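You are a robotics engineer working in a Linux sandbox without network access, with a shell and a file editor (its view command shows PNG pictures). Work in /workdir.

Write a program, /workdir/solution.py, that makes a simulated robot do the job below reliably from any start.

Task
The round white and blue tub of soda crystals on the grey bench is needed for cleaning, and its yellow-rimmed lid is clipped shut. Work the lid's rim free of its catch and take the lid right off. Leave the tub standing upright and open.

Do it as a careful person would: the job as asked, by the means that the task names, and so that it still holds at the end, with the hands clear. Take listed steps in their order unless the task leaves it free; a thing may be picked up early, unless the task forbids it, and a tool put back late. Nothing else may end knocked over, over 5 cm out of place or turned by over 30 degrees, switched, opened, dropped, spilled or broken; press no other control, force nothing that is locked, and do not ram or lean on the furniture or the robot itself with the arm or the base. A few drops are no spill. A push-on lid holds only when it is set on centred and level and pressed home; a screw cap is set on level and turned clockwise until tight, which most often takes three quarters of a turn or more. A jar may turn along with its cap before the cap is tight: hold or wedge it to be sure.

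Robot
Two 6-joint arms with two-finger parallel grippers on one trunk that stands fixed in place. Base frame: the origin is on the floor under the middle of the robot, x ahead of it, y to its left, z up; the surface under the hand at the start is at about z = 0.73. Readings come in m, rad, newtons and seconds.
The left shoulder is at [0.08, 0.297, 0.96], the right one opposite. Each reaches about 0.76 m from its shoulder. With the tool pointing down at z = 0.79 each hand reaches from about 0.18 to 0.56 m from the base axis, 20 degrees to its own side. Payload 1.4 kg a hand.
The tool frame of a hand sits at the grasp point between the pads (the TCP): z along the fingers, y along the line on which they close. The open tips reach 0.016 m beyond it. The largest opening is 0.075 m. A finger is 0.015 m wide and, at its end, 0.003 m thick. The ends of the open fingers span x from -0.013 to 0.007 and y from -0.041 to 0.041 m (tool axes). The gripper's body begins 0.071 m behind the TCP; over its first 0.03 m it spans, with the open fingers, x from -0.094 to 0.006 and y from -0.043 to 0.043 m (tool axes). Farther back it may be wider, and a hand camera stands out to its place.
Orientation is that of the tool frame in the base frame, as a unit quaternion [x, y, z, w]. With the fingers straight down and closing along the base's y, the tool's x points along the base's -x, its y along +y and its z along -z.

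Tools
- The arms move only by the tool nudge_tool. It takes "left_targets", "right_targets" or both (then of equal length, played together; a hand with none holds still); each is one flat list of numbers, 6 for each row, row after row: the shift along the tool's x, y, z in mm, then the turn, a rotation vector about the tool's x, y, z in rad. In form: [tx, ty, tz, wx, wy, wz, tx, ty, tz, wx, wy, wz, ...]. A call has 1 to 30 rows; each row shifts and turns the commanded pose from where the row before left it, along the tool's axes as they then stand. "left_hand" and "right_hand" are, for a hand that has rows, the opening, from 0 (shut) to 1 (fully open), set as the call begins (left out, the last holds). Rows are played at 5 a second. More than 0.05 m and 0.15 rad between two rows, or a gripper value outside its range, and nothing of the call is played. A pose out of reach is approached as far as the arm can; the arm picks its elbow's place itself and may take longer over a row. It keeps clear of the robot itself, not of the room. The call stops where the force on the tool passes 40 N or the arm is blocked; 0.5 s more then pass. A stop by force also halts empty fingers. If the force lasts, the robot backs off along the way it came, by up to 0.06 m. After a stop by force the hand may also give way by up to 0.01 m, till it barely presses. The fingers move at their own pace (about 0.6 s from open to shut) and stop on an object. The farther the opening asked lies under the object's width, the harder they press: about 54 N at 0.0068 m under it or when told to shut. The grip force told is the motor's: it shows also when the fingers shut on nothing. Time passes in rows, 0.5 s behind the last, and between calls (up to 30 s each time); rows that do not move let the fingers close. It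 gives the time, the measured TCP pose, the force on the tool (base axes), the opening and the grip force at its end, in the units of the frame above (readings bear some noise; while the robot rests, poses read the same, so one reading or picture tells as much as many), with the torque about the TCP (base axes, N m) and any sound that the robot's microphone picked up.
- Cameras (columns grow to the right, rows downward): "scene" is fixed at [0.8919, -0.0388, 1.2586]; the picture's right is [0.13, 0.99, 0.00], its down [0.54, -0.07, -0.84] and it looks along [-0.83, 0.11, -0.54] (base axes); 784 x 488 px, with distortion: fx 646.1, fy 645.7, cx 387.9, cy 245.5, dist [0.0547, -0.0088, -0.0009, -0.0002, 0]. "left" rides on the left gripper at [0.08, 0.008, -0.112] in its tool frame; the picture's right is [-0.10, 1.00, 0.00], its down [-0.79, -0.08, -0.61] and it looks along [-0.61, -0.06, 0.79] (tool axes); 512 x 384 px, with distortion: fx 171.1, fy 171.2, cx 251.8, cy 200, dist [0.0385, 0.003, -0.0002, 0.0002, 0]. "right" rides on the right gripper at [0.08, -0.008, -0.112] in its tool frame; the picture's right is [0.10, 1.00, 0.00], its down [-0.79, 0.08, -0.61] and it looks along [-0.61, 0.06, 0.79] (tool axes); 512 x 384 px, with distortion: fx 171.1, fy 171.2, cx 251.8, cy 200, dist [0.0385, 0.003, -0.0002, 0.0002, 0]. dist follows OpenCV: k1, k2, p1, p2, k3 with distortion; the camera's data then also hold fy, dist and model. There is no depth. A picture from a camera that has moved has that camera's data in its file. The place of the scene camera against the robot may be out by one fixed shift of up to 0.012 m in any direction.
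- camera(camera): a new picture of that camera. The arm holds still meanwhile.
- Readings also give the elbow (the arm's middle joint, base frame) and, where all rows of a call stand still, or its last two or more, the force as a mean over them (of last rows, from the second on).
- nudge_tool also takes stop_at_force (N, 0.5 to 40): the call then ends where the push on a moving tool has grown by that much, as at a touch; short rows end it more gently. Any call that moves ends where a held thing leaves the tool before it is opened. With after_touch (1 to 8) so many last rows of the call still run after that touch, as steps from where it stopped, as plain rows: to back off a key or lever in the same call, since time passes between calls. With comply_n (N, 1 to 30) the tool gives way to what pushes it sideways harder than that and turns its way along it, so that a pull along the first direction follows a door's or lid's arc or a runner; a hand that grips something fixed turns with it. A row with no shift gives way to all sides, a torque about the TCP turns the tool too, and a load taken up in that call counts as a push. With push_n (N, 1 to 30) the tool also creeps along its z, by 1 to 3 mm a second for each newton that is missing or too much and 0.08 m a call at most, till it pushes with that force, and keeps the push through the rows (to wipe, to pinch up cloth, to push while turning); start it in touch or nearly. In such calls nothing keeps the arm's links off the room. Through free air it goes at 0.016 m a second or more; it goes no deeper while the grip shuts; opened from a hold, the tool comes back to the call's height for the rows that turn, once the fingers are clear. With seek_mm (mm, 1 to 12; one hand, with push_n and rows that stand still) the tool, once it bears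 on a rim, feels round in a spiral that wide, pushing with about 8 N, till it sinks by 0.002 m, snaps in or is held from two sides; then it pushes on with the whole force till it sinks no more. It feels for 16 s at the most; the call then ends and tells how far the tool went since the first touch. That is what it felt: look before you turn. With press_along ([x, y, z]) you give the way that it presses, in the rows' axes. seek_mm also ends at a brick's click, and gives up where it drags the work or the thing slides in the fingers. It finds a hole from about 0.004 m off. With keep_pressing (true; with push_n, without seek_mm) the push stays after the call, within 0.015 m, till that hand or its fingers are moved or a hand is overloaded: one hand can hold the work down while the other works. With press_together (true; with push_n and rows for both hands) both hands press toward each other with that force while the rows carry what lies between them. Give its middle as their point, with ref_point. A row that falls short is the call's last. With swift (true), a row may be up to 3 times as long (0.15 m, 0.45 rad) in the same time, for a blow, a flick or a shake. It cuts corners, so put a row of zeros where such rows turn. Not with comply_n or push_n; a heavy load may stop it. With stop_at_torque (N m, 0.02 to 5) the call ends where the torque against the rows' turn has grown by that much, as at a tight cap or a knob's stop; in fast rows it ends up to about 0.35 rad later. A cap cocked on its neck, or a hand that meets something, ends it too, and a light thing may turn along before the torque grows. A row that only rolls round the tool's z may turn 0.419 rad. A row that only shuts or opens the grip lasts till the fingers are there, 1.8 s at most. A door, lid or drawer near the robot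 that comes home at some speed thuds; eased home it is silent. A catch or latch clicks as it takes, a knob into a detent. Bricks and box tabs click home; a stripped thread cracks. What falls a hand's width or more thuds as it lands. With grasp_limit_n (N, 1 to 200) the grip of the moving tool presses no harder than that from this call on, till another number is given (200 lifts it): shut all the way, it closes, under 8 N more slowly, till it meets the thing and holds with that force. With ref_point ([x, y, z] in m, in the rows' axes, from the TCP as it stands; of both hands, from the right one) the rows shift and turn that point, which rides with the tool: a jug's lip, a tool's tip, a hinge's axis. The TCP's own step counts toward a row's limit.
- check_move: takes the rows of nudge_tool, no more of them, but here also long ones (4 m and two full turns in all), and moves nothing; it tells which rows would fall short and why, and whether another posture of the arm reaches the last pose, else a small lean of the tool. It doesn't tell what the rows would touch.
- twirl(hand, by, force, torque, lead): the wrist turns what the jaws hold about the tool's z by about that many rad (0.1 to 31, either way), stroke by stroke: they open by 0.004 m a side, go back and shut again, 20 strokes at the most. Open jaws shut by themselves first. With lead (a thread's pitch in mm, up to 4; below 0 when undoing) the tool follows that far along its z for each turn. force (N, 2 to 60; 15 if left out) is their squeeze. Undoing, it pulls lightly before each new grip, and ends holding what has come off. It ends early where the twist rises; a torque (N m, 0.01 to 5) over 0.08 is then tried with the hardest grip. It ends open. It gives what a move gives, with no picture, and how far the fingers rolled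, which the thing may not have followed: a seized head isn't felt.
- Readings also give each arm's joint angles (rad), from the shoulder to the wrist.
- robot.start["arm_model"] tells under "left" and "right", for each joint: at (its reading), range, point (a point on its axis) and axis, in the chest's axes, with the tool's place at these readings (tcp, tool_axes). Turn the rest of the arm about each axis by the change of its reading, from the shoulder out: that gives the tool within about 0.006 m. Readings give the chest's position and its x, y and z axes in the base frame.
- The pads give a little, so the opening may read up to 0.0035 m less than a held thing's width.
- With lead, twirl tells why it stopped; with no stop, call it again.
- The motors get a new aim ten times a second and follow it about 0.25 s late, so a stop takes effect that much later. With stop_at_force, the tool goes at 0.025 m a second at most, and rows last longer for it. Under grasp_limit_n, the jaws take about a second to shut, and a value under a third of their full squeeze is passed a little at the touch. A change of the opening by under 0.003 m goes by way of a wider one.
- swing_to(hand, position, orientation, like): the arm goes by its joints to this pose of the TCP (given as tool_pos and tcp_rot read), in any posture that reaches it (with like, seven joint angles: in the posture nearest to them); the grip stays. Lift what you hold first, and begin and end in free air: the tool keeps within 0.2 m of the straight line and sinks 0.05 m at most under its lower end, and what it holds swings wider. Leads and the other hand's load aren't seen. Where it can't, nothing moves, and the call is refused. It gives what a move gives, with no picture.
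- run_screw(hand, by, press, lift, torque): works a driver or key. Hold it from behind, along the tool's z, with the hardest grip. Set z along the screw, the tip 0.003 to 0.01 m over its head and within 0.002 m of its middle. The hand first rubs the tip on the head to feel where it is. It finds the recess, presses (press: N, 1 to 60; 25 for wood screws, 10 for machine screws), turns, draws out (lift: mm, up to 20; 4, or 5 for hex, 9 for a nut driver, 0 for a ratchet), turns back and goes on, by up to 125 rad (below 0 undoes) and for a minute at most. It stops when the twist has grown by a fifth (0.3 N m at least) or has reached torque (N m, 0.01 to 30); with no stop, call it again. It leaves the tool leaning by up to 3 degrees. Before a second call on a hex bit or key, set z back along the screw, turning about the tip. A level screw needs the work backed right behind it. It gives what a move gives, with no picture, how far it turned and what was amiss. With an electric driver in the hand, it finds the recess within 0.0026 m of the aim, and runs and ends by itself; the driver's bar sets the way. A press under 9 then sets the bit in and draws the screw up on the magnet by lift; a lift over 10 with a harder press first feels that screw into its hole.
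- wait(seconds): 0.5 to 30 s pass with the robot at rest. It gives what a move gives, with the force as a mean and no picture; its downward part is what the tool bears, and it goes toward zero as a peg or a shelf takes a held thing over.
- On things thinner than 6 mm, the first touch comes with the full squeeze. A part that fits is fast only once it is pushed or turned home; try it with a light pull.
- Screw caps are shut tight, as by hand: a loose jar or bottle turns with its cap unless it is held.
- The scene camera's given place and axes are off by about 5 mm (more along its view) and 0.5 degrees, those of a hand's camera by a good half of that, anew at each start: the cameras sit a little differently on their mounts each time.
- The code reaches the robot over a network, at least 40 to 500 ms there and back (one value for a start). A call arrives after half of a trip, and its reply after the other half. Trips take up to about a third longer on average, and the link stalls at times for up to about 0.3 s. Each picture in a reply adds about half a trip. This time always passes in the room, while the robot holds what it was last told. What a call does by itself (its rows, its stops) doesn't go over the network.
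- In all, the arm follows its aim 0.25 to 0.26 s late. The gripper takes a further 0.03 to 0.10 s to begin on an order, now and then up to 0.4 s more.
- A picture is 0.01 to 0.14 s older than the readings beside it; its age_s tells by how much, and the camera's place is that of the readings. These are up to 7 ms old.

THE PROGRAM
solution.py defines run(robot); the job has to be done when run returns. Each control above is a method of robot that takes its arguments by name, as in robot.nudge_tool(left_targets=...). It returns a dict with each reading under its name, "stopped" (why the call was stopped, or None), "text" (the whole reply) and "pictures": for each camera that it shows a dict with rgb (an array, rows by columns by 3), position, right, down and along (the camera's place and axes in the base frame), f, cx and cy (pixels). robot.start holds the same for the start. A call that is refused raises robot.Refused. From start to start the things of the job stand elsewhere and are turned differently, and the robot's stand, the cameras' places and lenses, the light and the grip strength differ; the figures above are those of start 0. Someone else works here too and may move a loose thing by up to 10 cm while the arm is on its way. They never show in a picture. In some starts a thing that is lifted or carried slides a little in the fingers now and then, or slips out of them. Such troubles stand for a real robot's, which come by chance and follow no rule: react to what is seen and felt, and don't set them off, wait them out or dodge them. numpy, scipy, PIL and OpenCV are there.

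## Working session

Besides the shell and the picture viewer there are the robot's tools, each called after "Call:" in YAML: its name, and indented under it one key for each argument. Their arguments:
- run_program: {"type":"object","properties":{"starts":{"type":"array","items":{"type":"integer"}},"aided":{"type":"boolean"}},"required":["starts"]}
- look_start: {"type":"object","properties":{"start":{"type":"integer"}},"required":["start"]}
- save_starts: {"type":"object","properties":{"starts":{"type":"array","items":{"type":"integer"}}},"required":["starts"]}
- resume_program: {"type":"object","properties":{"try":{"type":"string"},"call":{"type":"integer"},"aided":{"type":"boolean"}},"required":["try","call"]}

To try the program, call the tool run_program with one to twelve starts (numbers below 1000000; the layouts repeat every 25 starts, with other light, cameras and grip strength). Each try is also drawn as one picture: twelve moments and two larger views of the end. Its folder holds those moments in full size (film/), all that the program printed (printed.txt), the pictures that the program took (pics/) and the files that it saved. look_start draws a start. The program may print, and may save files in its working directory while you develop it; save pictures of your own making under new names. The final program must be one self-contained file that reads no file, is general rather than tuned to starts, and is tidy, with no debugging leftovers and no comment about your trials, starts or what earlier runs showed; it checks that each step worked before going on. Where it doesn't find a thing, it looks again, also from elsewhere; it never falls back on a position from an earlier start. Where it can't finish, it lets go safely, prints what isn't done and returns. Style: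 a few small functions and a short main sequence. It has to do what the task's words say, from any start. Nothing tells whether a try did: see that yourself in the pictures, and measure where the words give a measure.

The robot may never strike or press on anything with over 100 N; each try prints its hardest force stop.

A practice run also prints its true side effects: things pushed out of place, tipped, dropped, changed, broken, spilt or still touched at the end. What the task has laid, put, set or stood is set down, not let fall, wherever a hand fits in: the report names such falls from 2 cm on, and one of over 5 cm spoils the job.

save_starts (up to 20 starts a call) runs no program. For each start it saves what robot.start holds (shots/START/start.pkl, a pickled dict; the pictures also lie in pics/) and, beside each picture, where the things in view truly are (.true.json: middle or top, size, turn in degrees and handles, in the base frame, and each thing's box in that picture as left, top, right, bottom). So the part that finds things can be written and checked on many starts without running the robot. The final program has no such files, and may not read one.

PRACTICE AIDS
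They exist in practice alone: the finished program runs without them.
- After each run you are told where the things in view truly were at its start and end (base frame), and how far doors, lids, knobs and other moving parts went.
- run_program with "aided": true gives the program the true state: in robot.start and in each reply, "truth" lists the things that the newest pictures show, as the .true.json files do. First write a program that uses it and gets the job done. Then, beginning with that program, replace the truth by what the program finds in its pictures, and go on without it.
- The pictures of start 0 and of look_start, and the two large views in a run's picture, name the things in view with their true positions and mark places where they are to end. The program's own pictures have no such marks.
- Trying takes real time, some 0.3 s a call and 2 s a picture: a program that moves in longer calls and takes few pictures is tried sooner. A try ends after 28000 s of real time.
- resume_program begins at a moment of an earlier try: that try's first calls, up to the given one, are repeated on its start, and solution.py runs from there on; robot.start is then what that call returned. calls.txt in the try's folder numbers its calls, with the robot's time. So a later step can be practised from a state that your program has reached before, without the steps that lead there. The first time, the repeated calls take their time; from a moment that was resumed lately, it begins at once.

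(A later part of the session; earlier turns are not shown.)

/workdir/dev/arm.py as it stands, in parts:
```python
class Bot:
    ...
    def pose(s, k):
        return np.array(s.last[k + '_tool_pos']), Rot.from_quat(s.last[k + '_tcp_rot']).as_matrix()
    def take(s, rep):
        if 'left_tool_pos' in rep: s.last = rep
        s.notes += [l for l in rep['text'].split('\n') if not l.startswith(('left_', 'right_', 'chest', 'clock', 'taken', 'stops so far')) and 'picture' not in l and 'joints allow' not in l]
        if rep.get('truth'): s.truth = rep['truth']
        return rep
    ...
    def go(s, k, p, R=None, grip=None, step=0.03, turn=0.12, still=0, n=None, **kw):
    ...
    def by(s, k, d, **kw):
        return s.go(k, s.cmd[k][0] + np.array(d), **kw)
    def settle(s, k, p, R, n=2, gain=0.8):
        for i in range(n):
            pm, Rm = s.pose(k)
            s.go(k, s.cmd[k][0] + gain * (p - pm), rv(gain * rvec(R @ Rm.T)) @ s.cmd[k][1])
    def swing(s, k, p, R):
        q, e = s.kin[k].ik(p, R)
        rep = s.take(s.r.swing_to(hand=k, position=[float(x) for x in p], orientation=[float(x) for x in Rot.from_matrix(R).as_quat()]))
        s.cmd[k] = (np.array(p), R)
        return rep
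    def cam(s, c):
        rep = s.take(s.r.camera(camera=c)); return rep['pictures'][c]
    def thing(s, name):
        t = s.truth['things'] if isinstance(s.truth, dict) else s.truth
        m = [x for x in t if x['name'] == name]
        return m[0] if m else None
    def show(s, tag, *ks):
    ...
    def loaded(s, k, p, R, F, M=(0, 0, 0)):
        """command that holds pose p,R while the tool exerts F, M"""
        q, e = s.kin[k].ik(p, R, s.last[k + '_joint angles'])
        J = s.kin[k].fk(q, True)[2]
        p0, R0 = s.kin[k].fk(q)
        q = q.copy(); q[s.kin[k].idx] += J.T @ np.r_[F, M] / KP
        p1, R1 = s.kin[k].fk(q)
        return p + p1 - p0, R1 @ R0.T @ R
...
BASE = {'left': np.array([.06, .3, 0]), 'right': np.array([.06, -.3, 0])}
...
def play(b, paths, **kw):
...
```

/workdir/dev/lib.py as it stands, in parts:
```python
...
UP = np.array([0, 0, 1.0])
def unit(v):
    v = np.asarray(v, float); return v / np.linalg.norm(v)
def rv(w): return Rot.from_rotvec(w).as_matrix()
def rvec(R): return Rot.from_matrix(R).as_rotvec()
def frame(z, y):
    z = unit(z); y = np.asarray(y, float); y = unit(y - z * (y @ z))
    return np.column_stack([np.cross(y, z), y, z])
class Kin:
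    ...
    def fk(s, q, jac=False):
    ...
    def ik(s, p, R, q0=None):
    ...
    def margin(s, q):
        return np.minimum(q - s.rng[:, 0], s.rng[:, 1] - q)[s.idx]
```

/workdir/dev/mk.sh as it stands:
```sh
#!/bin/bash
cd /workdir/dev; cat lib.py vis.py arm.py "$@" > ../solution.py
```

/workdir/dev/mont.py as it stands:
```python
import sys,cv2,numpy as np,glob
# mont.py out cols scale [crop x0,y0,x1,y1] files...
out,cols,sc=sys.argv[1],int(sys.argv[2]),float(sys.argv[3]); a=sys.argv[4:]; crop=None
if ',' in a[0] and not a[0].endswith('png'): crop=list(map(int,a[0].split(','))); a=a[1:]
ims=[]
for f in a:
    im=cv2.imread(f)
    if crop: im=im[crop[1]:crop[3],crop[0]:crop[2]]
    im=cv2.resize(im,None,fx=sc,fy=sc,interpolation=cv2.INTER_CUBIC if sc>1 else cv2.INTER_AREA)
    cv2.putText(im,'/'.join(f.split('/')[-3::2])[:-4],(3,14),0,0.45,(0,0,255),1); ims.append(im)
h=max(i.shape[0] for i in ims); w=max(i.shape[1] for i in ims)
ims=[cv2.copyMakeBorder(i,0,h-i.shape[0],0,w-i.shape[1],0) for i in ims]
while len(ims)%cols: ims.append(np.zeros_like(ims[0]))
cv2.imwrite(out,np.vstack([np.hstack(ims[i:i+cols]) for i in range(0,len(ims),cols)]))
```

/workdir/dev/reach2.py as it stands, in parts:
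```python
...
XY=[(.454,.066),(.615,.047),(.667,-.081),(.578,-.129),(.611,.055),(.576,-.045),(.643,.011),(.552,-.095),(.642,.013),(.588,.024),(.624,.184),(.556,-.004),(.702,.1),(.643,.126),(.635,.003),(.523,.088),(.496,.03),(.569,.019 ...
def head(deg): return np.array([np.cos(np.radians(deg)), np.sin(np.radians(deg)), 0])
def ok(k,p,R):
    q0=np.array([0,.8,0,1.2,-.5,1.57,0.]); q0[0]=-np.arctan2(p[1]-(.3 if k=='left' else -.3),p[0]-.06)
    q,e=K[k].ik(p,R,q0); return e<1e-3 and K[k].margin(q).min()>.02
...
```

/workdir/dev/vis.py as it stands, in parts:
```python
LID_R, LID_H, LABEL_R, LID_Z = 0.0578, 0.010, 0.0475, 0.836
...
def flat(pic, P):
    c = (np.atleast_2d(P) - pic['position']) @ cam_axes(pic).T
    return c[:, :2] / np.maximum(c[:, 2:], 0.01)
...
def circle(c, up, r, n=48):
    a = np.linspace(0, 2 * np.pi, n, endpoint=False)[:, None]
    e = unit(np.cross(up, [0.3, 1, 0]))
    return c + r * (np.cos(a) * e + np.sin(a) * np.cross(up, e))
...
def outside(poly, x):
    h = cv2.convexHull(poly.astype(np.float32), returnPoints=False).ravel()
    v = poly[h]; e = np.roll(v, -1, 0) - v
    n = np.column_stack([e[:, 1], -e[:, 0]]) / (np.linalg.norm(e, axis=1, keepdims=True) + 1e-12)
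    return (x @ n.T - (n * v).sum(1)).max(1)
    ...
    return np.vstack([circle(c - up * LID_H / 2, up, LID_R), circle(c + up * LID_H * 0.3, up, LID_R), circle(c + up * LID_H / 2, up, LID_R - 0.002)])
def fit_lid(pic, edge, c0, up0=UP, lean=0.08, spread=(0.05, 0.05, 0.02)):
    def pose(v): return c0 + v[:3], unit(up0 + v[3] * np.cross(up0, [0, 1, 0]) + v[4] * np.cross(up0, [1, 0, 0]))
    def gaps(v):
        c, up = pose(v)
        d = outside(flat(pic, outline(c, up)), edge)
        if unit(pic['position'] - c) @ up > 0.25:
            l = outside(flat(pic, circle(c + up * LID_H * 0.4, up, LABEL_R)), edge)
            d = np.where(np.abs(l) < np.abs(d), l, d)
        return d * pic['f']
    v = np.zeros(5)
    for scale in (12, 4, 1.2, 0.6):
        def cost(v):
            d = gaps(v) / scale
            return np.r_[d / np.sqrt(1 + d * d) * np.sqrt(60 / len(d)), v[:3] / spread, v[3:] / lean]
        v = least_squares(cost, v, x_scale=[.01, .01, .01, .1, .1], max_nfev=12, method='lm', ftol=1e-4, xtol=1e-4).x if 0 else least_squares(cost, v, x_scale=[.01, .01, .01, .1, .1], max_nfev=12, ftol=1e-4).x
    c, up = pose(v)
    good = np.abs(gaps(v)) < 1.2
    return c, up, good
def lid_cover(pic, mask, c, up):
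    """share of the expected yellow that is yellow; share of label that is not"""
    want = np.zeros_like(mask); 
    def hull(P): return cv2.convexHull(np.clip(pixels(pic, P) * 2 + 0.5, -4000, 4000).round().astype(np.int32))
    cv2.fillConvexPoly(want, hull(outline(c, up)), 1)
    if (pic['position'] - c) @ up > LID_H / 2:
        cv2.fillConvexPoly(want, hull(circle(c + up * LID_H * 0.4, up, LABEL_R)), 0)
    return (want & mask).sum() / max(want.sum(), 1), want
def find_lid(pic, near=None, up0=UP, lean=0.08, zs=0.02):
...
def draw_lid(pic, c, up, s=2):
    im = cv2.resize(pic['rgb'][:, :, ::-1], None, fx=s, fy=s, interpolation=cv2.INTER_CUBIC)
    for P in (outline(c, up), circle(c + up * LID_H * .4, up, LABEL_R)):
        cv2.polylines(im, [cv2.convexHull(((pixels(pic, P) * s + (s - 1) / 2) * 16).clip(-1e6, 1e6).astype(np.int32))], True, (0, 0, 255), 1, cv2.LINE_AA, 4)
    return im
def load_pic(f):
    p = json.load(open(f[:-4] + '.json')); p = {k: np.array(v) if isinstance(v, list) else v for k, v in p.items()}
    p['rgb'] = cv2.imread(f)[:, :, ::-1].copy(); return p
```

```bash
cd /workdir; python3 - <<'E'
import json,glob,numpy as np
for s in range(25):
    T={}
    for st in (s,s+25):
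      for f in glob.glob(f'shots/{st}/pics/*.true.json'):
        for t in json.load(open(f))['things']:
            T[(t['name'],tuple(np.round(t['centre'][:2],2)))]=t
    tub=[t for (n,_),t in T.items() if n.startswith('soda')][0]; c=np.array(tub['centre'])
    o=[]
    for (n,_),t in T.items():
        d=np.array(t['centre'])-c
        if n in('lid',) or n.startswith('soda') or np.hypot(*d[:2])>.4 or 'heart' in n: continue
        o.append(f"{n.split()[-1]}@{np.degrees(np.arctan2(d[1],d[0])):.0f}/{np.hypot(*d[:2]):.2f}"+(f"^{t['foot_top_z'][1]}" if 'foot_top_z' in t and t['foot_top_z'][1]>.76 and 'blank' not in n else ''))
    print(s,c[:2],' '.join(sorted(o)))
E
```

```text
0 [0.454 0.066] blank@-76/0.40 brush@39/0.13 tray@-57/0.22
1 [0.615 0.047] blank@-92/0.39 blank@-97/0.36
2 [ 0.667 -0.081] blank@-100/0.28 blank@-108/0.36 blank@-93/0.31 rack@-101/0.33
3 [ 0.578 -0.129] blank@-104/0.26 blank@-82/0.23 blank@-91/0.19 rack@-94/0.24 switch@-120/0.39 switch@-131/0.37
4 [0.611 0.055] blank@-100/0.35 blank@-108/0.32 rack@-107/0.37 tray@-72/0.20
5 [ 0.576 -0.045] blank@-78/0.27 blank@-85/0.22 blank@-98/0.29 rack@-88/0.27
6 [0.643 0.011] blank@-100/0.38 blank@-86/0.35 blank@-91/0.32 rack@-93/0.37
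7 [ 0.552 -0.095] blank@-76/0.28 blank@-82/0.23 blank@-95/0.29 rack@-86/0.28 switch@-117/0.40 tray@-30/0.22
8 [0.642 0.013] blank@-109/0.26 blank@-87/0.22 blank@-98/0.19 rack@-99/0.24
9 [0.588 0.024] blank@-82/0.33 blank@-92/0.39
10 [0.624 0.184] blank@-94/0.38
11 [ 0.556 -0.004] blank@-100/0.25 blank@-109/0.33 blank@-92/0.29 rack@-101/0.30 tray@-49/0.17
12 [0.702 0.1  ] blank@-107/0.39
13 [0.643 0.126] 
14 [0.635 0.003] blank@-106/0.35 blank@-90/0.31 blank@-98/0.28 rack@-99/0.32
15 [0.523 0.088] blank@-79/0.37 blank@-84/0.33 blank@-94/0.39 rack@-87/0.37
16 [0.496 0.03 ] blank@-73/0.32 blank@-78/0.27 blank@-90/0.33 rack@-82/0.32 tray@-34/0.26
17 [0.569 0.019] blank@-83/0.38 blank@-88/0.34 rack@-90/0.39
18 [ 0.581 -0.021] blank@-106/0.28 blank@-86/0.24 blank@-95/0.21 rack@-97/0.26 switch@-111/0.38 tray@-32/0.16
19 [0.555 0.12 ] blank@-101/0.35 blank@-109/0.33 rack@-108/0.38 tray@-75/0.20
20 [0.692 0.061] blank@-92/0.34
21 [0.611 0.083] 
22 [0.404 0.008] blank@-39/0.28 blank@-46/0.24 blank@-57/0.31 brush@59/0.34 rack@-48/0.29 tray@6/0.20
23 [0.553 0.067] blank@-100/0.37 blank@-106/0.35 rack@-106/0.40 tray@-74/0.22
24 [ 0.658 -0.146] blank@-75/0.26 blank@-82/0.22 blank@-96/0.28 rack@-86/0.26 switch@-115/0.39 switch@-126/0.37
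```

```bash
cd /workdir/dev; cat >> arm.py <<'E'
def look(b, k, near, **kw):
    r = find_lid(b.cam(k), near=near, **kw)
    assert r and r[2] > .25, ('no lid', r)
    print(' seen', k, (r[0] * 1000).round(1), r[1], round(r[2], 2)); return r[0], r[1]
def aimR(k, hd, pitch, roll, rho=0):
    u = head(hd)
    return rv(np.cross(UP, u) * np.radians(pitch)) @ frame(u, (UP if k == 'left' else -UP) * roll) @ rv([0, 0, np.radians(rho)])
def canreach(b, k, p, R):
    q0 = np.array([0, .8, 0, 1.2, -.5, 1.57, 0.]); q0[0] = -np.arctan2(p[1] - BASE[k][1], p[0] - .06)
    q, e = b.kin[k].ik(p, R, q0); return e < 1e-3 and b.kin[k].margin(q).min() > .02
def stand(b, k, c, n, R, grip, h=.03):
    """hand before the tub, lid seen: returns lid centre, up in the hand's reading frame"""
    p = c - n * .1 + UP * (h + max(0, R[2, 2]) * .11)
    assert canreach(b, k, p, R), 'reach'
    b.swing(k, p + UP * .01, R)
    b.go(k, p, R, grip=grip)
    return look(b, k, c)
def tips_to(b, k, cl, up, n, R, dz, over, r=.054):
    T = rv(np.cross(UP, up)); R = T @ R; n = T @ n
    def aim():
        side = R[:, 0] @ n
        return cl - n * r + up * dz - R[:, 2] * .016 - R[:, 0] * (.004 if side > .15 else -.010 if side < -.15 else -.003)
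    b.go(k, aim() - n * .02, R); b.settle(k, aim() - n * .018, R, n=1)
    cl, up = look(b, k, cl, up0=up, lean=.02)
    b.by(k, aim() + n * over - b.pose(k)[0], step=.005)
    print(' tip error', ((b.pose(k)[0] - aim()) * 1000).round(1))
    return cl, up, n
class Hold:
    def __init__(s, b, k):
        s.b, s.k = b, k; s.p, s.R = b.pose(k); s.pc, s.Rc = b.cmd[k]
    def __call__(s, F, M=(0, 0, 0)):
        p, R = s.b.loaded(s.k, s.p, s.R, F, M)
        return p + s.pc - s.p, R @ s.R.T @ s.Rc
def grip(b, k, g, n=2, **kw):
    rep = b.take(b.r.nudge_tool(**{k + '_targets': [0.] * 6 * n, k + '_hand': g}, **kw))
    if rep['stopped']: b.cmd[k] = b.pose(k)
    return rep
E
sed -i "s/w={s.last\[k+'_grip_width'\]}\"/w={s.last[k+'_grip_width']} G={s.last[k+'_grasp_force']}\"/" arm.py
cat > e10.py <<'E'
def run(robot):
    b = Bot(robot)
    c = np.array(b.thing('lid')['centre'])
    A, B = 'left', 'right'
    nA, nB = head(-78), head(95)
    RA, RB = aimR(A, -70, -14, 1), aimR(B, 80, 8, -1)
    cB, uB = stand(b, B, c, nB, RB, .5)
    cA, uA = stand(b, A, c, nA, RA, 0)
    cB, uB, _ = tips_to(b, B, cB, uB, nB, RB, 0, .002)
    grip(b, B, 0, 4); b.cam(B); b.show('pinch', B)
    cA, uA = look(b, A, cA)
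    tips_to(b, A, cA, uA, nA, RA, -.012, .003); b.cam(A); b.show('wall', A, B)
    hA, hB = Hold(b, A), Hold(b, B)
    d = unit(nA - nB)
    for N in (12, 20, 28):
        s = np.linspace(N - 8, N, 5)
        play(b, {A: [hA(d * x) for x in s], B: [hB(-d * x) for x in s]}); b.cam(A); b.show(f'N{N}', A, B)
        for w in (4, 8, 12, 16):
            grip(b, A, w / 75); b.cam(A); b.show(f'open{w}', A)
        grip(b, A, 0); b.show('shut', A)
        if b.last['stopped']: break
    b.cam('scene')
E
./mk.sh e10.py; cat > chk.py <<'E'
exec(open('reach2.py').read().split("if __name__")[0])
def aimR(k, hd, pitch, roll, rho=0):
    u = head(hd)
    return rv(np.cross(UP, u) * np.radians(pitch)) @ frame(u, (UP if k == 'left' else -UP) * roll) @ rv([0, 0, np.radians(rho)])
c=np.r_[XY[2],.836]
for k,n,R in (('left',head(-78),aimR('left',-70,-14,1)),('left',head(-78),aimR('left',-70,-14,-1)),('right',head(95),aimR('right',80,8,-1)),('right',head(95),aimR('right',80,8,1))):
    print(k,R[:,0],[ok(k,c-n*r+UP*z,R) for r,z in((.1,.07),(.1,.04),(.09,-.01),(.07,-.012),(.03,-.012),(.03,.02))])
E
python3 chk.py
```

```text
left [0.9397 0.342  0.    ] [np.True_, np.True_, np.True_, np.True_, np.True_, np.True_]
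left [-0.9397 -0.342  -0.    ] [np.True_, np.False_, np.False_, np.False_, np.False_, np.False_]
right [-0.9848  0.1736 -0.    ] [np.False_, np.False_, np.False_, np.False_, np.False_, np.False_]
right [ 0.9848 -0.1736  0.    ] [np.False_, np.False_, np.False_, np.False_, np.False_, np.False_]
```

```bash
cd /workdir/dev; cat > chk.py <<'E'
exec(open('reach2.py').read().split("if __name__")[0])
def aimR(k, hd, pitch, roll, rho=0):
    u = head(hd)
    return rv(np.cross(UP, u) * np.radians(pitch)) @ frame(u, (UP if k == 'left' else -UP) * roll) @ rv([0, 0, np.radians(rho)])
c=np.r_[XY[2],.836]
for hd in (60,65,70,75,80):
  for pt in (0,8):
    for roll in (1,-1):
      k,n,R='right',head(hd+15),aimR('right',hd,pt,roll)
      print(hd,pt,roll,[int(ok(k,c-n*r+UP*z,R)) for r,z in((.1,.04),(.1,.03),(.09,-.0),(.07,0),(.03,0),(.03,.02))])
E
python3 chk.py
```

```text
60 0 1 [1, 1, 1, 1, 1, 1]
60 0 -1 [1, 1, 1, 1, 1, 1]
60 8 1 [1, 1, 1, 1, 1, 1]
60 8 -1 [1, 1, 1, 1, 1, 1]
65 0 1 [1, 1, 1, 1, 1, 1]
65 0 -1 [1, 1, 1, 1, 1, 1]
65 8 1 [1, 1, 1, 1, 1, 1]
65 8 -1 [1, 1, 1, 1, 1, 1]
70 0 1 [1, 1, 1, 1, 1, 1]
70 0 -1 [1, 1, 1, 1, 1, 1]
70 8 1 [1, 1, 1, 1, 1, 1]
70 8 -1 [1, 1, 1, 1, 1, 1]
75 0 1 [1, 1, 1, 1, 1, 1]
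75 0 -1 [0, 0, 0, 0, 0, 0]
75 8 1 [0, 0, 0, 0, 1, 1]
75 8 -1 [0, 0, 0, 0, 0, 0]
80 0 1 [1, 1, 1, 1, 1, 1]
80 0 -1 [0, 0, 0, 0, 0, 0]
80 8 1 [0, 0, 0, 0, 0, 0]
80 8 -1 [0, 0, 0, 0, 0, 0]
```

```bash
cd /workdir/dev; cat > chk.py <<'E'
exec(open('reach2.py').read().split("if __name__")[0])
def aimR(k, hd, pitch, roll, rho=0):
    u = head(hd)
    return rv(np.cross(UP, u) * np.radians(pitch)) @ frame(u, (UP if k == 'left' else -UP) * roll) @ rv([0, 0, np.radians(rho)])
c=np.r_[XY[2],.836]
for hd in (-50,-55,-60):
  for pt in (-10,-14):
      k,n,R='left',head(-72),aimR('left',hd,pt,-1)
      print(hd,pt,[int(ok(k,c-n*r+UP*z,R)) for r,z in((.1,.07),(.1,.03),(.09,-.0),(.07,0),(.03,0),(.03,.02))])
E
python3 chk.py; sed -i 's/nA, nB = .*/nA, nB = head(-72), head(90)/; s/RA, RB = .*/RA, RB = aimR(A, -55, -14, -1), aimR(B, 68, 5, -1)/' e10.py; ./mk.sh e10.py
```

```text
-50 -10 [1, 1, 1, 1, 1, 1]
-50 -14 [1, 1, 1, 1, 1, 1]
-55 -10 [1, 1, 1, 1, 1, 1]
-55 -14 [1, 1, 1, 1, 0, 1]
-60 -10 [1, 1, 1, 1, 0, 1]
-60 -14 [1, 1, 1, 1, 0, 0]
```

Call:
run_program:
  starts: [2]
  aided: true

```text
start 2: the program crashed; ended at 3 s after 4 calls; force stops 0; side effects: none; picture: runs/014_start2/film.png
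truly, at the start (base frame, m): soda crystals tub middle [0.667, -0.081, 0.784], turned 65.0 degrees; light switch middle [0.335, -0.412, 0.782], turned to 60.0 degrees (shut 0.0, open 60.0); main switch middle [0.385, -0.467, 0.795], turned to 90.0 degrees (shut 0.0, open 90.0); vice switch middle [0.285, -0.462, 0.782], turned to 0.0 degrees (shut 0.0, open 60.0); aluminium blank middle [0.557, -0.419, 0.771], turned -135.0 degrees; lid middle [0.667, -0.081, 0.836], turned 65.0 degrees; aluminium blank middle [0.617, -0.359, 0.771], turned -135.0 degrees; program switch middle [0.232, -0.515, 0.782], turned to 0.0 degrees (shut 0.0, open 60.0); blank rack middle [0.605, -0.407, 0.741], turned -135.0 degrees; aluminium blank middle [0.652, -0.394, 0.771], turned -135.0 degrees; table button middle [0.182, -0.567, 0.775], slid to -0.0 (shut 0.0, open 0.004)
truly, at the end (base frame, m): soda crystals tub middle [0.667, -0.081, 0.784], turned 65.0 degrees; lid middle [0.667, -0.081, 0.836], turned 65.0 degrees; milled heart middle [0.774, -0.239, 0.743], turned -138.0 degrees; parts tray middle [0.774, -0.237, 0.739], turned -134.0 degrees; milled heart middle [0.82, -0.192, 0.743], turned -131.0 degrees; aluminium blank middle [0.617, -0.359, 0.771], turned -135.0 degrees; aluminium blank middle [0.652, -0.394, 0.771], turned -135.0 degrees; blank rack middle [0.605, -0.407, 0.741], turned -135.0 degrees; aluminium blank middle [0.557, -0.419, 0.771], turned -135.0 degrees; chip brush middle [0.951, -0.032, 0.738], turned -131.0 degrees; main switch middle [0.385, -0.467, 0.795], turned to 90.0 degrees (shut 0.0, open 90.0); light switch middle [0.335, -0.412, 0.782], turned to 60.0 degrees (shut 0.0, open 60.0)
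truly, parts that move: light switch turns from 0 (shut) to 60 (open) degrees: 60 at the start, 60 to 60 on the way, 60 at the end; main switch turns from 0 (shut) to 90 (open) degrees: 90 at the start, 90 to 90 on the way, 90 at the end; vice switch turns from 0 (shut) to 60 (open) degrees: 0 at the start, 0 to 0 on the way, 0 at the end; program switch turns from 0 (shut) to 60 (open) degrees: 0 at the start, 0 to 0 on the way, 0 at the end; table button slides from 0 (shut) to 4 (open) mm: -0 at the start, -0 to -0 on the way, -0 at the end
 seen right [668.  -82.5 831.7] [ 0.0726 -0.0035  0.9974] 0.51
Traceback (most recent call last):
  File "solution.py", line 308, in run
    cA, uA = stand(b, A, c, nA, RA, 0)
             ~~~~~^^^^^^^^^^^^^^^^^^^^
  File "solution.py", line 278, in stand
    b.swing(k, p + UP * .01, R)
    ~~~~~~~^^^^^^^^^^^^^^^^^^^^
  File "solution.py", line 173, in swing
    rep = s.take(s.r.swing_to(hand=k, position=[float(x) for x in p], orientation=[float(x) for x in Rot.from_matrix(R).as_quat()]))
                 ~~~~~~~~~~~~^^^^^^^^^^^^^^^^^^^^^^^^^^^^^^^^^^^^^^^^^^^^^^^^^^^^^^^^^^^^^^^^^^^^^^^^^^^^^^^^^^^^^^^^^^^^^^^^^^^^^^
Refused: it found no way there; nothing moved
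```

```bash
cd /workdir/dev; cat >> arm.py <<'E'
def seed(k, p):
    q0 = np.array([0, .8, 0, 1.2, -.5, 1.57, 0.]); q0[0] = -np.arctan2(p[1] - BASE[k][1], p[0] - .06); return q0
def travel(b, k, p, R, **kw):
    K = b.kin[k]
    q0, _ = K.ik(*b.cmd[k], b.last[k + '_joint angles'])
    q1, e = K.ik(p, R, seed(k, p)); assert e < 1e-3
    path = [K.fk(q0 + (q1 - q0) * t) for t in np.linspace(0, 1, 200)]
    low = min(x[0][2] for x in path); print(' travel low', round(low, 3))
    out = []; last = b.cmd[k]
    for i, x in enumerate(path):
        if np.linalg.norm(x[0] - last[0]) > .036 or np.linalg.norm(rvec(last[1].T @ x[1])) > .125: out.append(x); last = x
    out.append((p, R))
    for i in range(0, len(out), 30): rep = play(b, {k: out[i:i + 30]}, **kw)
    return rep
E
sed -i 's/    b.swing(k, p + UP \* .01, R)/    travel(b, k, p + UP * .01, R)/' arm.py; ./mk.sh e10.py
```

```text
(no output)
```

Call:
run_program:
  starts: [2]
  aided: true

```text
start 2: the program crashed; ended at 19 s after 16 calls; force stops 0; side effects: soda tub is still touched; soda tub/cap is still touched; picture: runs/015_start2/film.png
truly, at the start (base frame, m): soda crystals tub middle [0.667, -0.081, 0.784], turned 65.0 degrees; light switch middle [0.335, -0.412, 0.782], turned to 60.0 degrees (shut 0.0, open 60.0); main switch middle [0.385, -0.467, 0.795], turned to 90.0 degrees (shut 0.0, open 90.0); vice switch middle [0.285, -0.462, 0.782], turned to 0.0 degrees (shut 0.0, open 60.0); aluminium blank middle [0.557, -0.419, 0.771], turned -135.0 degrees; lid middle [0.667, -0.081, 0.836], turned 65.0 degrees; aluminium blank middle [0.617, -0.359, 0.771], turned -135.0 degrees; program switch middle [0.232, -0.515, 0.782], turned to 0.0 degrees (shut 0.0, open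 60.0); blank rack middle [0.605, -0.407, 0.741], turned -135.0 degrees; aluminium blank middle [0.652, -0.394, 0.771], turned -135.0 degrees; table button middle [0.182, -0.567, 0.775], slid to -0.0 (shut 0.0, open 0.004)
truly, at the end (base frame, m): soda crystals tub middle [0.667, -0.081, 0.784], turned 65.0 degrees; lid middle [0.667, -0.081, 0.837], turned 65.0 degrees; milled heart middle [0.774, -0.239, 0.743], turned -138.0 degrees; parts tray middle [0.774, -0.237, 0.739], turned -134.0 degrees; milled heart middle [0.82, -0.192, 0.743], turned -131.0 degrees; aluminium blank middle [0.617, -0.359, 0.771], turned -135.0 degrees; aluminium blank middle [0.652, -0.394, 0.771], turned -135.0 degrees; blank rack middle [0.605, -0.407, 0.741], turned -135.0 degrees; aluminium blank middle [0.557, -0.419, 0.771], turned -135.0 degrees; chip brush middle [0.951, -0.032, 0.738], turned -131.0 degrees; main switch middle [0.385, -0.467, 0.795], turned to 90.0 degrees (shut 0.0, open 90.0)
truly, parts that move: light switch turns from 0 (shut) to 60 (open) degrees: 60 at the start, 60 to 60 on the way, 60 at the end; main switch turns from 0 (shut) to 90 (open) degrees: 90 at the start, 90 to 90 on the way, 90 at the end; vice switch turns from 0 (shut) to 60 (open) degrees: 0 at the start, 0 to 0 on the way, 0 at the end; program switch turns from 0 (shut) to 60 (open) degrees: 0 at the start, 0 to 0 on the way, 0 at the end; table button slides from 0 (shut) to 4 (open) mm: -0 at the start, -0 to -0 on the way, -0 at the end
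 travel low 0.876
 seen right [668.2 -83.7 831.1] [ 0.0743 -0.0032  0.9972] 0.53
 travel low 0.903
 seen left [639.9 -81.9 858.5] [-0.0562  0.0191  0.9982] 0.54
 seen right [669.1 -83.7 832.1] [ 0.0796 -0.      0.9968] 0.86
 tip error [ 0.7  2.8 -1.3]
[pinch] t=15.9 stop=None
   r p=[ 0.6684 -0.1512  0.835 ] dq=[ 0.    0.01  0.02 -0.02  0.01  0.01] F=[-3.0, 0.3, 2.1] w=0.0082 G=58.8
   tub [0.667, -0.082, 0.784] yaw 65.0 tilt 1   lid [0.668, -0.081, 0.837] yaw 65.0 tilt 1
 seen left [638.9 -80.8 859.1] [-0.0471  0.0261  0.9986] 0.53
Traceback (most recent call last):
  File "solution.py", line 326, in run
    tips_to(b, A, cA, uA, nA, RA, -.012, .003); b.cam(A); b.show('wall', A, B)
    ~~~~~~~^^^^^^^^^^^^^^^^^^^^^^^^^^^^^^^^^^^
  File "solution.py", line 287, in tips_to
    cl, up = look(b, k, cl, up0=up, lean=.02)
             ~~~~^^^^^^^^^^^^^^^^^^^^^^^^^^^^
  File "solution.py", line 266, in look
    assert r and r[2] > .25, ('no lid', r)
           ^^^^^^^^^^^^^^^^
AssertionError: ('no lid', (array([ 0.6364, -0.0838,  0.857 ]), array([-0.05  ,  0.0194,  0.9986]), np.float64(0.1729143488926511), np.float64(0.4066019417475728)))
```

```bash
cd /workdir/dev; ls ../runs/015_start2/pics | grep png; python3 mont.py v.png 3 1.1 $(ls ../runs/015_start2/pics/0[01][1-9]*.png ../runs/015_start2/pics/010*.png 2>/dev/null| sort)
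```

```text
000_left.png
000_right.png
000_scene.png
003_right.png
007_left.png
010_right.png
014_right.png
015_left.png
018_left.png
```

View /workdir/dev/v.png

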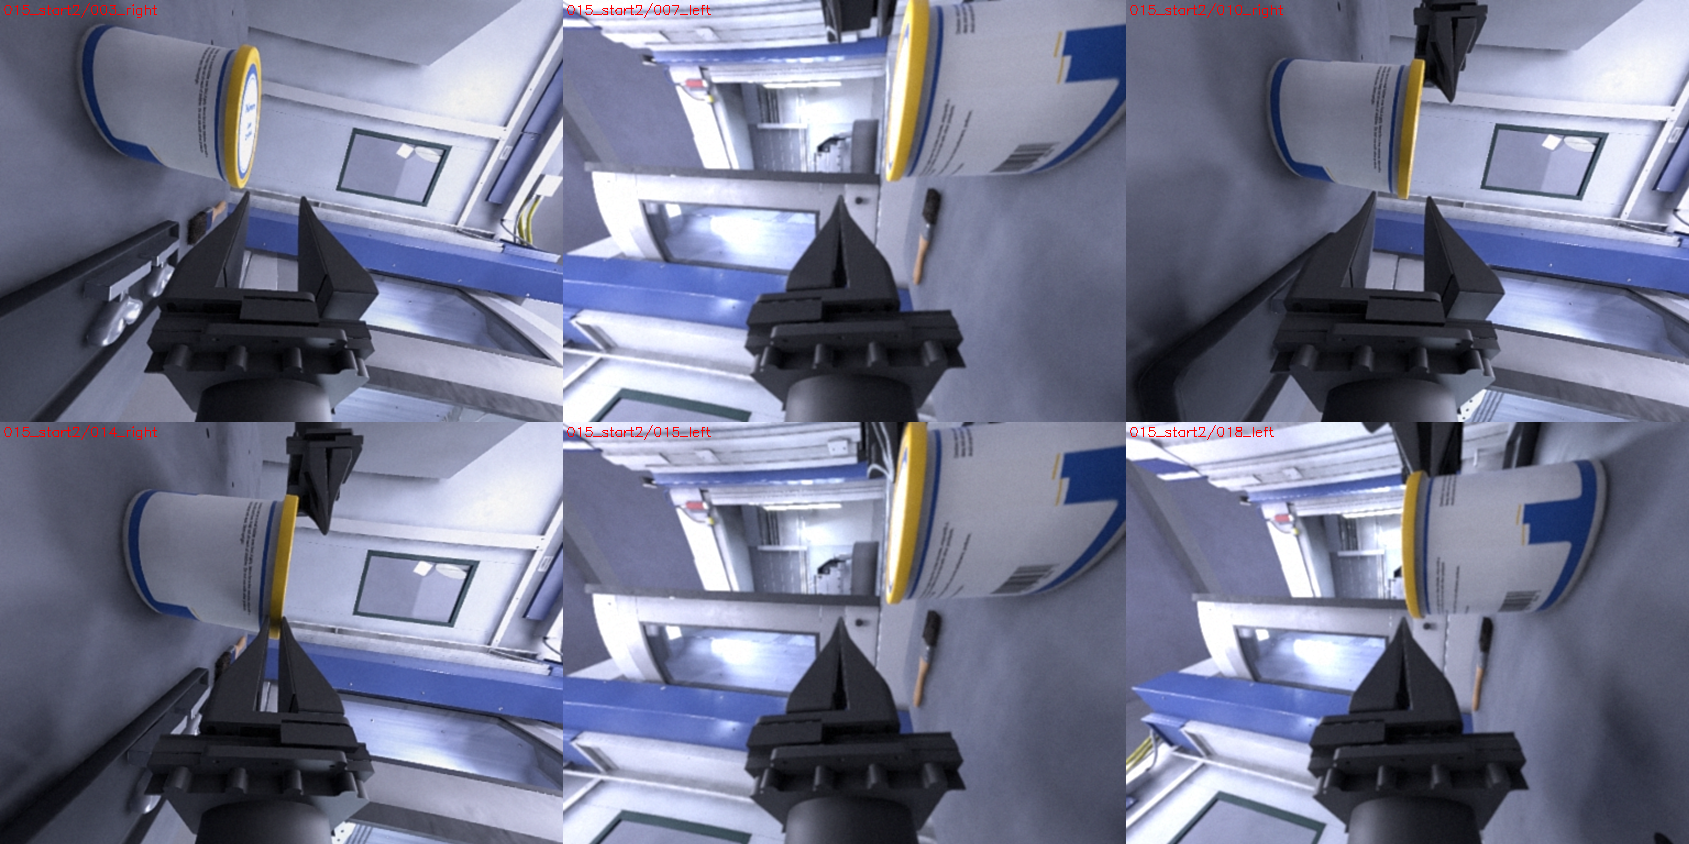

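```bash
cd /workdir/dev; python3 - <<'E'
s=open('vis.py').read()
s=s.replace("""        if unit(pic['position'] - c) @ up > 0.25:
            l = outside(flat(pic, circle(c + up * LID_H * 0.4, up, LABEL_R)), edge)
""","""        hole = hidden(pic, c, up)
        if hole is not None:
            l = outside(flat(pic, hole), edge)
""")
s=s.replace("""    if (pic['position'] - c) @ up > LID_H / 2:
        cv2.fillConvexPoly(want, hull(circle(c + up * LID_H * 0.4, up, LABEL_R)), 0)
""","""    hole = hidden(pic, c, up)
    if hole is not None: cv2.fillConvexPoly(want, hull(hole), 0)
""")
s=s.replace("def fit_lid(","""def hidden(pic, c, up):
    h = (pic['position'] - c) @ up
    if h > LID_H: return circle(c + up * LID_H * 0.4, up, LABEL_R)
    if h < -LID_H: return np.vstack([circle(c - up * LID_H / 2, up, .0545), circle(c - up * .06, up, .054)])
def fit_lid(""")
open('vis.py','w').write(s)
E
cat > tv4.py <<'E'
exec(open('lib.py').read()); exec(open('vis.py').read())
import sys
f=sys.argv[1]; near=np.array(eval(sys.argv[2])); up0=unit(eval(sys.argv[3]))
p=load_pic(f); r=find_lid(p,near=near,up0=up0,lean=.02); print(r)
cv2.imwrite('v.png',draw_lid(p,r[0],r[1],3)[:800,400:1500])
E
python3 tv4.py ../runs/015_start2/pics/018_left.png "[.639,-.081,.859]" "[-.047,.026,1]"; ./mk.sh e10.py
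```

```text
(array([ 0.6386, -0.0877,  0.8599]), array([-0.0621,  0.0345,  0.9975]), np.float64(0.7307001795332136), np.float64(0.9248952722920407))
```

Call:
run_program:
  starts: [2]
  aided: true

```text
start 2: the program ran to its end; ended at 46 s after 52 calls; force stops 0; side effects: soda tub/cap is still touched; picture: runs/016_start2/film.png
truly, at the start (base frame, m): soda crystals tub middle [0.667, -0.081, 0.784], turned 65.0 degrees; light switch middle [0.335, -0.412, 0.782], turned to 60.0 degrees (shut 0.0, open 60.0); main switch middle [0.385, -0.467, 0.795], turned to 90.0 degrees (shut 0.0, open 90.0); vice switch middle [0.285, -0.462, 0.782], turned to 0.0 degrees (shut 0.0, open 60.0); aluminium blank middle [0.557, -0.419, 0.771], turned -135.0 degrees; lid middle [0.667, -0.081, 0.836], turned 65.0 degrees; aluminium blank middle [0.617, -0.359, 0.771], turned -135.0 degrees; program switch middle [0.232, -0.515, 0.782], turned to 0.0 degrees (shut 0.0, open 60.0); blank rack middle [0.605, -0.407, 0.741], turned -135.0 degrees; aluminium blank middle [0.652, -0.394, 0.771], turned -135.0 degrees; table button middle [0.182, -0.567, 0.775], slid to -0.0 (shut 0.0, open 0.004)
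truly, at the end (base frame, m): soda crystals tub middle [0.667, -0.063, 0.784], turned 67.0 degrees; lid middle [0.667, -0.063, 0.837], turned 67.0 degrees; milled heart middle [0.774, -0.239, 0.743], turned -138.0 degrees; parts tray middle [0.774, -0.237, 0.739], turned -134.0 degrees; milled heart middle [0.82, -0.192, 0.743], turned -131.0 degrees; aluminium blank middle [0.617, -0.359, 0.771], turned -135.0 degrees; aluminium blank middle [0.652, -0.394, 0.771], turned -135.0 degrees; blank rack middle [0.605, -0.407, 0.741], turned -135.0 degrees; aluminium blank middle [0.557, -0.419, 0.771], turned -135.0 degrees; chip brush middle [0.951, -0.032, 0.738], turned -131.0 degrees; main switch middle [0.385, -0.467, 0.795], turned to 90.0 degrees (shut 0.0, open 90.0)
truly, parts that move: light switch turns from 0 (shut) to 60 (open) degrees: 60 at the start, 60 to 60 on the way, 60 at the end; main switch turns from 0 (shut) to 90 (open) degrees: 90 at the start, 90 to 90 on the way, 90 at the end; vice switch turns from 0 (shut) to 60 (open) degrees: 0 at the start, 0 to 0 on the way, 0 at the end; program switch turns from 0 (shut) to 60 (open) degrees: 0 at the start, 0 to 0 on the way, 0 at the end; table button slides from 0 (shut) to 4 (open) mm: -0 at the start, -0 to -0 on the way, -0 at the end
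None
   l p=[ 0.6055 -0.0496  0.88  ] dq=[ 0.09  0.03  0.02  0.14 -0.07 -0.05] F=[6.4, 12.8, 1.2] w=0.0071 G=0.1
   tub [0.668, -0.072, 0.784] yaw 66.0 tilt 0   lid [0.667, -0.072, 0.836] yaw 66.0 tilt 0
[open12] t=34.9 stop=None
   l p=[ 0.6047 -0.0488  0.8817] dq=[ 0.09  0.03  0.02  0.15 -0.07 -0.05] F=[3.8, 12.8, 2.8] w=0.0112 G=0.1
   tub [0.668, -0.072, 0.784] yaw 66.0 tilt 0   lid [0.667, -0.072, 0.836] yaw 66.0 tilt 0
[open16] t=36.3 stop=None
   l p=[ 0.6042 -0.0486  0.8834] dq=[ 0.1   0.03  0.02  0.16 -0.07 -0.05] F=[5.0, 13.0, 3.6] w=0.0153 G=0.1
   tub [0.668, -0.072, 0.784] yaw 66.0 tilt 0   lid [0.668, -0.072, 0.836] yaw 66.0 tilt 0
[shut] t=37.7 stop=None
   l p=[ 0.6028 -0.054   0.879 ] dq=[ 0.09  0.03  0.02  0.14 -0.06 -0.04] F=[4.0, 12.3, 2.1] w=0.0 G=41.4
   tub [0.666, -0.068, 0.784] yaw 67.0 tilt 0   lid [0.666, -0.068, 0.836] yaw 67.0 tilt 0
[N28] t=39.7 stop=stopped in row 5 (right hand): the arm was blocked; the commanded pose is now the measured one
   l p=[ 0.5919 -0.0644  0.8951] dq=[-0.  0.  0. -0.  0. -0.] F=[-12.2, 3.7, 6.7] w=0.0 G=41.1
   r p=[ 0.6689 -0.1312  0.8355] dq=[ 0.    0.   -0.01  0.   -0.   -0.  ] F=[4.9, -2.4, -0.3] w=0.0082 G=59.0
   tub [0.667, -0.063, 0.784] yaw 67.0 tilt 1   lid [0.667, -0.062, 0.837] yaw 67.0 tilt 1 stopped in row 5 (right hand): the arm was blocked; the commanded pose is now the measured one
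[open4] t=41.1 stop=None
   l p=[ 0.5931 -0.0682  0.8963] dq=[-0.   -0.    0.02 -0.03  0.01  0.  ] F=[-7.1, 2.3, 5.5] w=0.0041 G=0.0
   tub [0.667, -0.063, 0.784] yaw 67.0 tilt 0   lid [0.667, -0.063, 0.837] yaw 67.0 tilt 1
[open8] t=42.3 stop=None
   l p=[ 0.5932 -0.0684  0.8961] dq=[-0.   -0.01  0.03 -0.03  0.01  0.  ] F=[2.1, -0.1, 0.8] w=0.0078 G=0.0
   tub [0.667, -0.063, 0.784] yaw 67.0 tilt 0   lid [0.667, -0.063, 0.837] yaw 67.0 tilt 1
[open12] t=43.5 stop=None
   l p=[ 0.5921 -0.0678  0.8976] dq=[-0.   -0.01  0.03 -0.02  0.01  0.  ] F=[6.1, -2.2, -2.3] w=0.0116 G=0.1
   tub [0.667, -0.063, 0.784] yaw 67.0 tilt 0   lid [0.667, -0.063, 0.837] yaw 67.0 tilt 1
[open16] t=44.7 stop=None
   l p=[ 0.5911 -0.0673  0.8992] dq=[-0.   -0.01  0.03 -0.01  0.01 -0.  ] F=[6.3, -2.0, -2.8] w=0.0156 G=0.1
   tub [0.667, -0.063, 0.784] yaw 67.0 tilt 0   lid [0.667, -0.063, 0.837] yaw 67.0 tilt 0
[shut] t=46.1 stop=None
   l p=[ 0.5923 -0.0679  0.8957] dq=[-0.   -0.    0.02 -0.03  0.01 -0.  ] F=[-5.5, 1.8, 4.0] w=0.0 G=39.9
   tub [0.667, -0.063, 0.784] yaw 67.0 tilt 0   lid [0.667, -0.063, 0.837] yaw 67.0 tilt 0
```

```bash
cd /workdir/dev; head -42 ../runs/016_start2/printed.txt | cut -c1-170; ls ../runs/016_start2/pics | grep png | tr '\n' ' '; python3 mont.py v.png 4 2 160,60,380,260 $(ls ../runs/016_start2/pics/*left.png | tail -n +4 | head -12)
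```

```text
 travel low 0.876
 seen right [668.8 -84.6 831.5] [ 0.0706 -0.0042  0.9975] 0.61
 travel low 0.903
 seen left [640.6 -81.6 859.1] [-0.0732  0.0211  0.9971] 0.9
 seen right [669.7 -82.6 832.1] [ 0.0744 -0.0071  0.9972] 0.87
 tip error [ 0.8  2.9 -1.7]
[pinch] t=15.7 stop=None
   r p=[ 0.6694 -0.1503  0.8347] dq=[ 0.   -0.    0.03 -0.01  0.01 -0.  ] F=[-0.1, 0.0, 1.3] w=0.0085 G=58.8
   tub [0.668, -0.08, 0.784] yaw 65.0 tilt 0   lid [0.668, -0.08, 0.837] yaw 65.0 tilt 1
 seen left [643.4 -80.1 859.5] [-0.0707  0.029   0.9971] 0.82
 seen left [640.8 -88.3 861.7] [-0.0801  0.031   0.9963] 0.75
 tip error [ 7.6  7.7 14.6]
[wall] t=20.8 stop=None
   l p=[ 0.6275 -0.0148  0.857 ] dq=[ 0.03  0.05 -0.01  0.01  0.02 -0.01] F=[-3.9, 5.4, 7.3] w=0.0 G=45.3
   r p=[ 0.6715 -0.1547  0.8345] dq=[ 0.01 -0.    0.03 -0.01  0.01  0.  ] F=[1.6, -1.5, -0.4] w=0.0082 G=59.4
   tub [0.671, -0.084, 0.784] yaw 64.0 tilt 0   lid [0.671, -0.084, 0.836] yaw 64.0 tilt 0 the left forearm leant on something, up to 10 N stopped in row 2 (left hand): t
[N12] t=22.8 stop=None
   l p=[ 0.6266 -0.0218  0.8577] dq=[ 0.1   0.04 -0.    0.04 -0.04 -0.02] F=[-4.6, 14.8, 6.8] w=0.0 G=44.4
   r p=[ 0.6698 -0.1504  0.8352] dq=[ 0.1   0.02  0.01  0.01 -0.05  0.01] F=[13.9, -11.9, -2.8] w=0.0082 G=59.1
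   tub [0.672, -0.085, 0.784] yaw 64.0 tilt 0   lid [0.672, -0.085, 0.836] yaw 64.0 tilt 0 the left forearm leant on something, up to 12 N
[open4] t=24.2 stop=None
   l p=[ 0.6252 -0.0266  0.8643] dq=[ 0.08  0.03  0.01  0.07 -0.07 -0.02] F=[-6.9, 13.3, 8.0] w=0.0037 G=0.1
   tub [0.673, -0.085, 0.784] yaw 64.0 tilt 0   lid [0.673, -0.085, 0.836] yaw 64.0 tilt 0 the left forearm leant on something, up to 7 N
[open8] t=25.4 stop=None
   l p=[ 0.6252 -0.0281  0.8664] dq=[ 0.08  0.03  0.02  0.07 -0.07 -0.02] F=[-1.0, 10.7, 5.7] w=0.0068 G=0.1
   tub [0.672, -0.085, 0.784] yaw 64.0 tilt 0   lid [0.672, -0.085, 0.836] yaw 64.0 tilt 0
[open12] t=26.8 stop=None
   l p=[ 0.6245 -0.0278  0.8686] dq=[ 0.08  0.03  0.02  0.08 -0.07 -0.03] F=[-1.5, 11.1, 5.0] w=0.0112 G=0.0
   tub [0.672, -0.085, 0.784] yaw 64.0 tilt 0   lid [0.672, -0.085, 0.836] yaw 64.0 tilt 0
[open16] t=28.0 stop=None
   l p=[ 0.6239 -0.0273  0.8706] dq=[ 0.08  0.03  0.02  0.09 -0.07 -0.03] F=[0.2, 11.4, 5.2] w=0.0156 G=0.0
   tub [0.672, -0.085, 0.784] yaw 64.0 tilt 0   lid [0.672, -0.085, 0.836] yaw 64.0 tilt 0
[shut] t=29.4 stop=None
   l p=[ 0.6204 -0.034   0.8664] dq=[ 0.07  0.03  0.02  0.07 -0.06 -0.03] F=[2.6, 8.6, 3.0] w=0.0 G=45.1
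   tub [0.67, -0.079, 0.784] yaw 64.0 tilt 0   lid [0.67, -0.079, 0.836] yaw 64.0 tilt 0 the left forearm leant on something, up to 4 N
[N20] t=31.1 stop=None
   l p=[ 0.6132 -0.0447  0.8715] dq=[ 0.1   0.03  0.02  0.12 -0.1  -0.04] F=[8.9, 11.7, 0.0] w=0.0 G=45.5
   r p=[ 0.6672 -0.1394  0.8355] dq=[ 0.14  0.01  0.04  0.   -0.08  0.01] F=[-2.5, -15.5, 1.9] w=0.0082 G=59.0
   tub [0.669, -0.076, 0.784] yaw 65.0 tilt 0   lid [0.669, -0.076, 0.836] yaw 65.0 tilt 0
[open4] t=32.4 stop=None
   l p=[ 0.6062 -0.0487  0.8779] dq=[ 0.09  0.03  0.01  0.15 -0.08 -0.05] F=[4.6, 13.1, 2.3] w=0.0031 G=0.1
   tub [0.668, -0.072, 0.784] yaw 66.0 tilt 0   lid [0.667, -0.072, 0.836] yaw 66.0 tilt 0
000_left.png 000_right.png 000_scene.png 003_right.png 007_left.png 010_right.png 014_right.png 015_left.png 018_left.png 021_left.png 023_left.png 025_left.png 027_left.png 030_left.png 032_left.png 035_left.png 038_left.png 040_left.png 042_left.png 044_left.png 048_left.png 050_left.png 052_left.png 055_left.png 057_left.png 059_scene.png 
```

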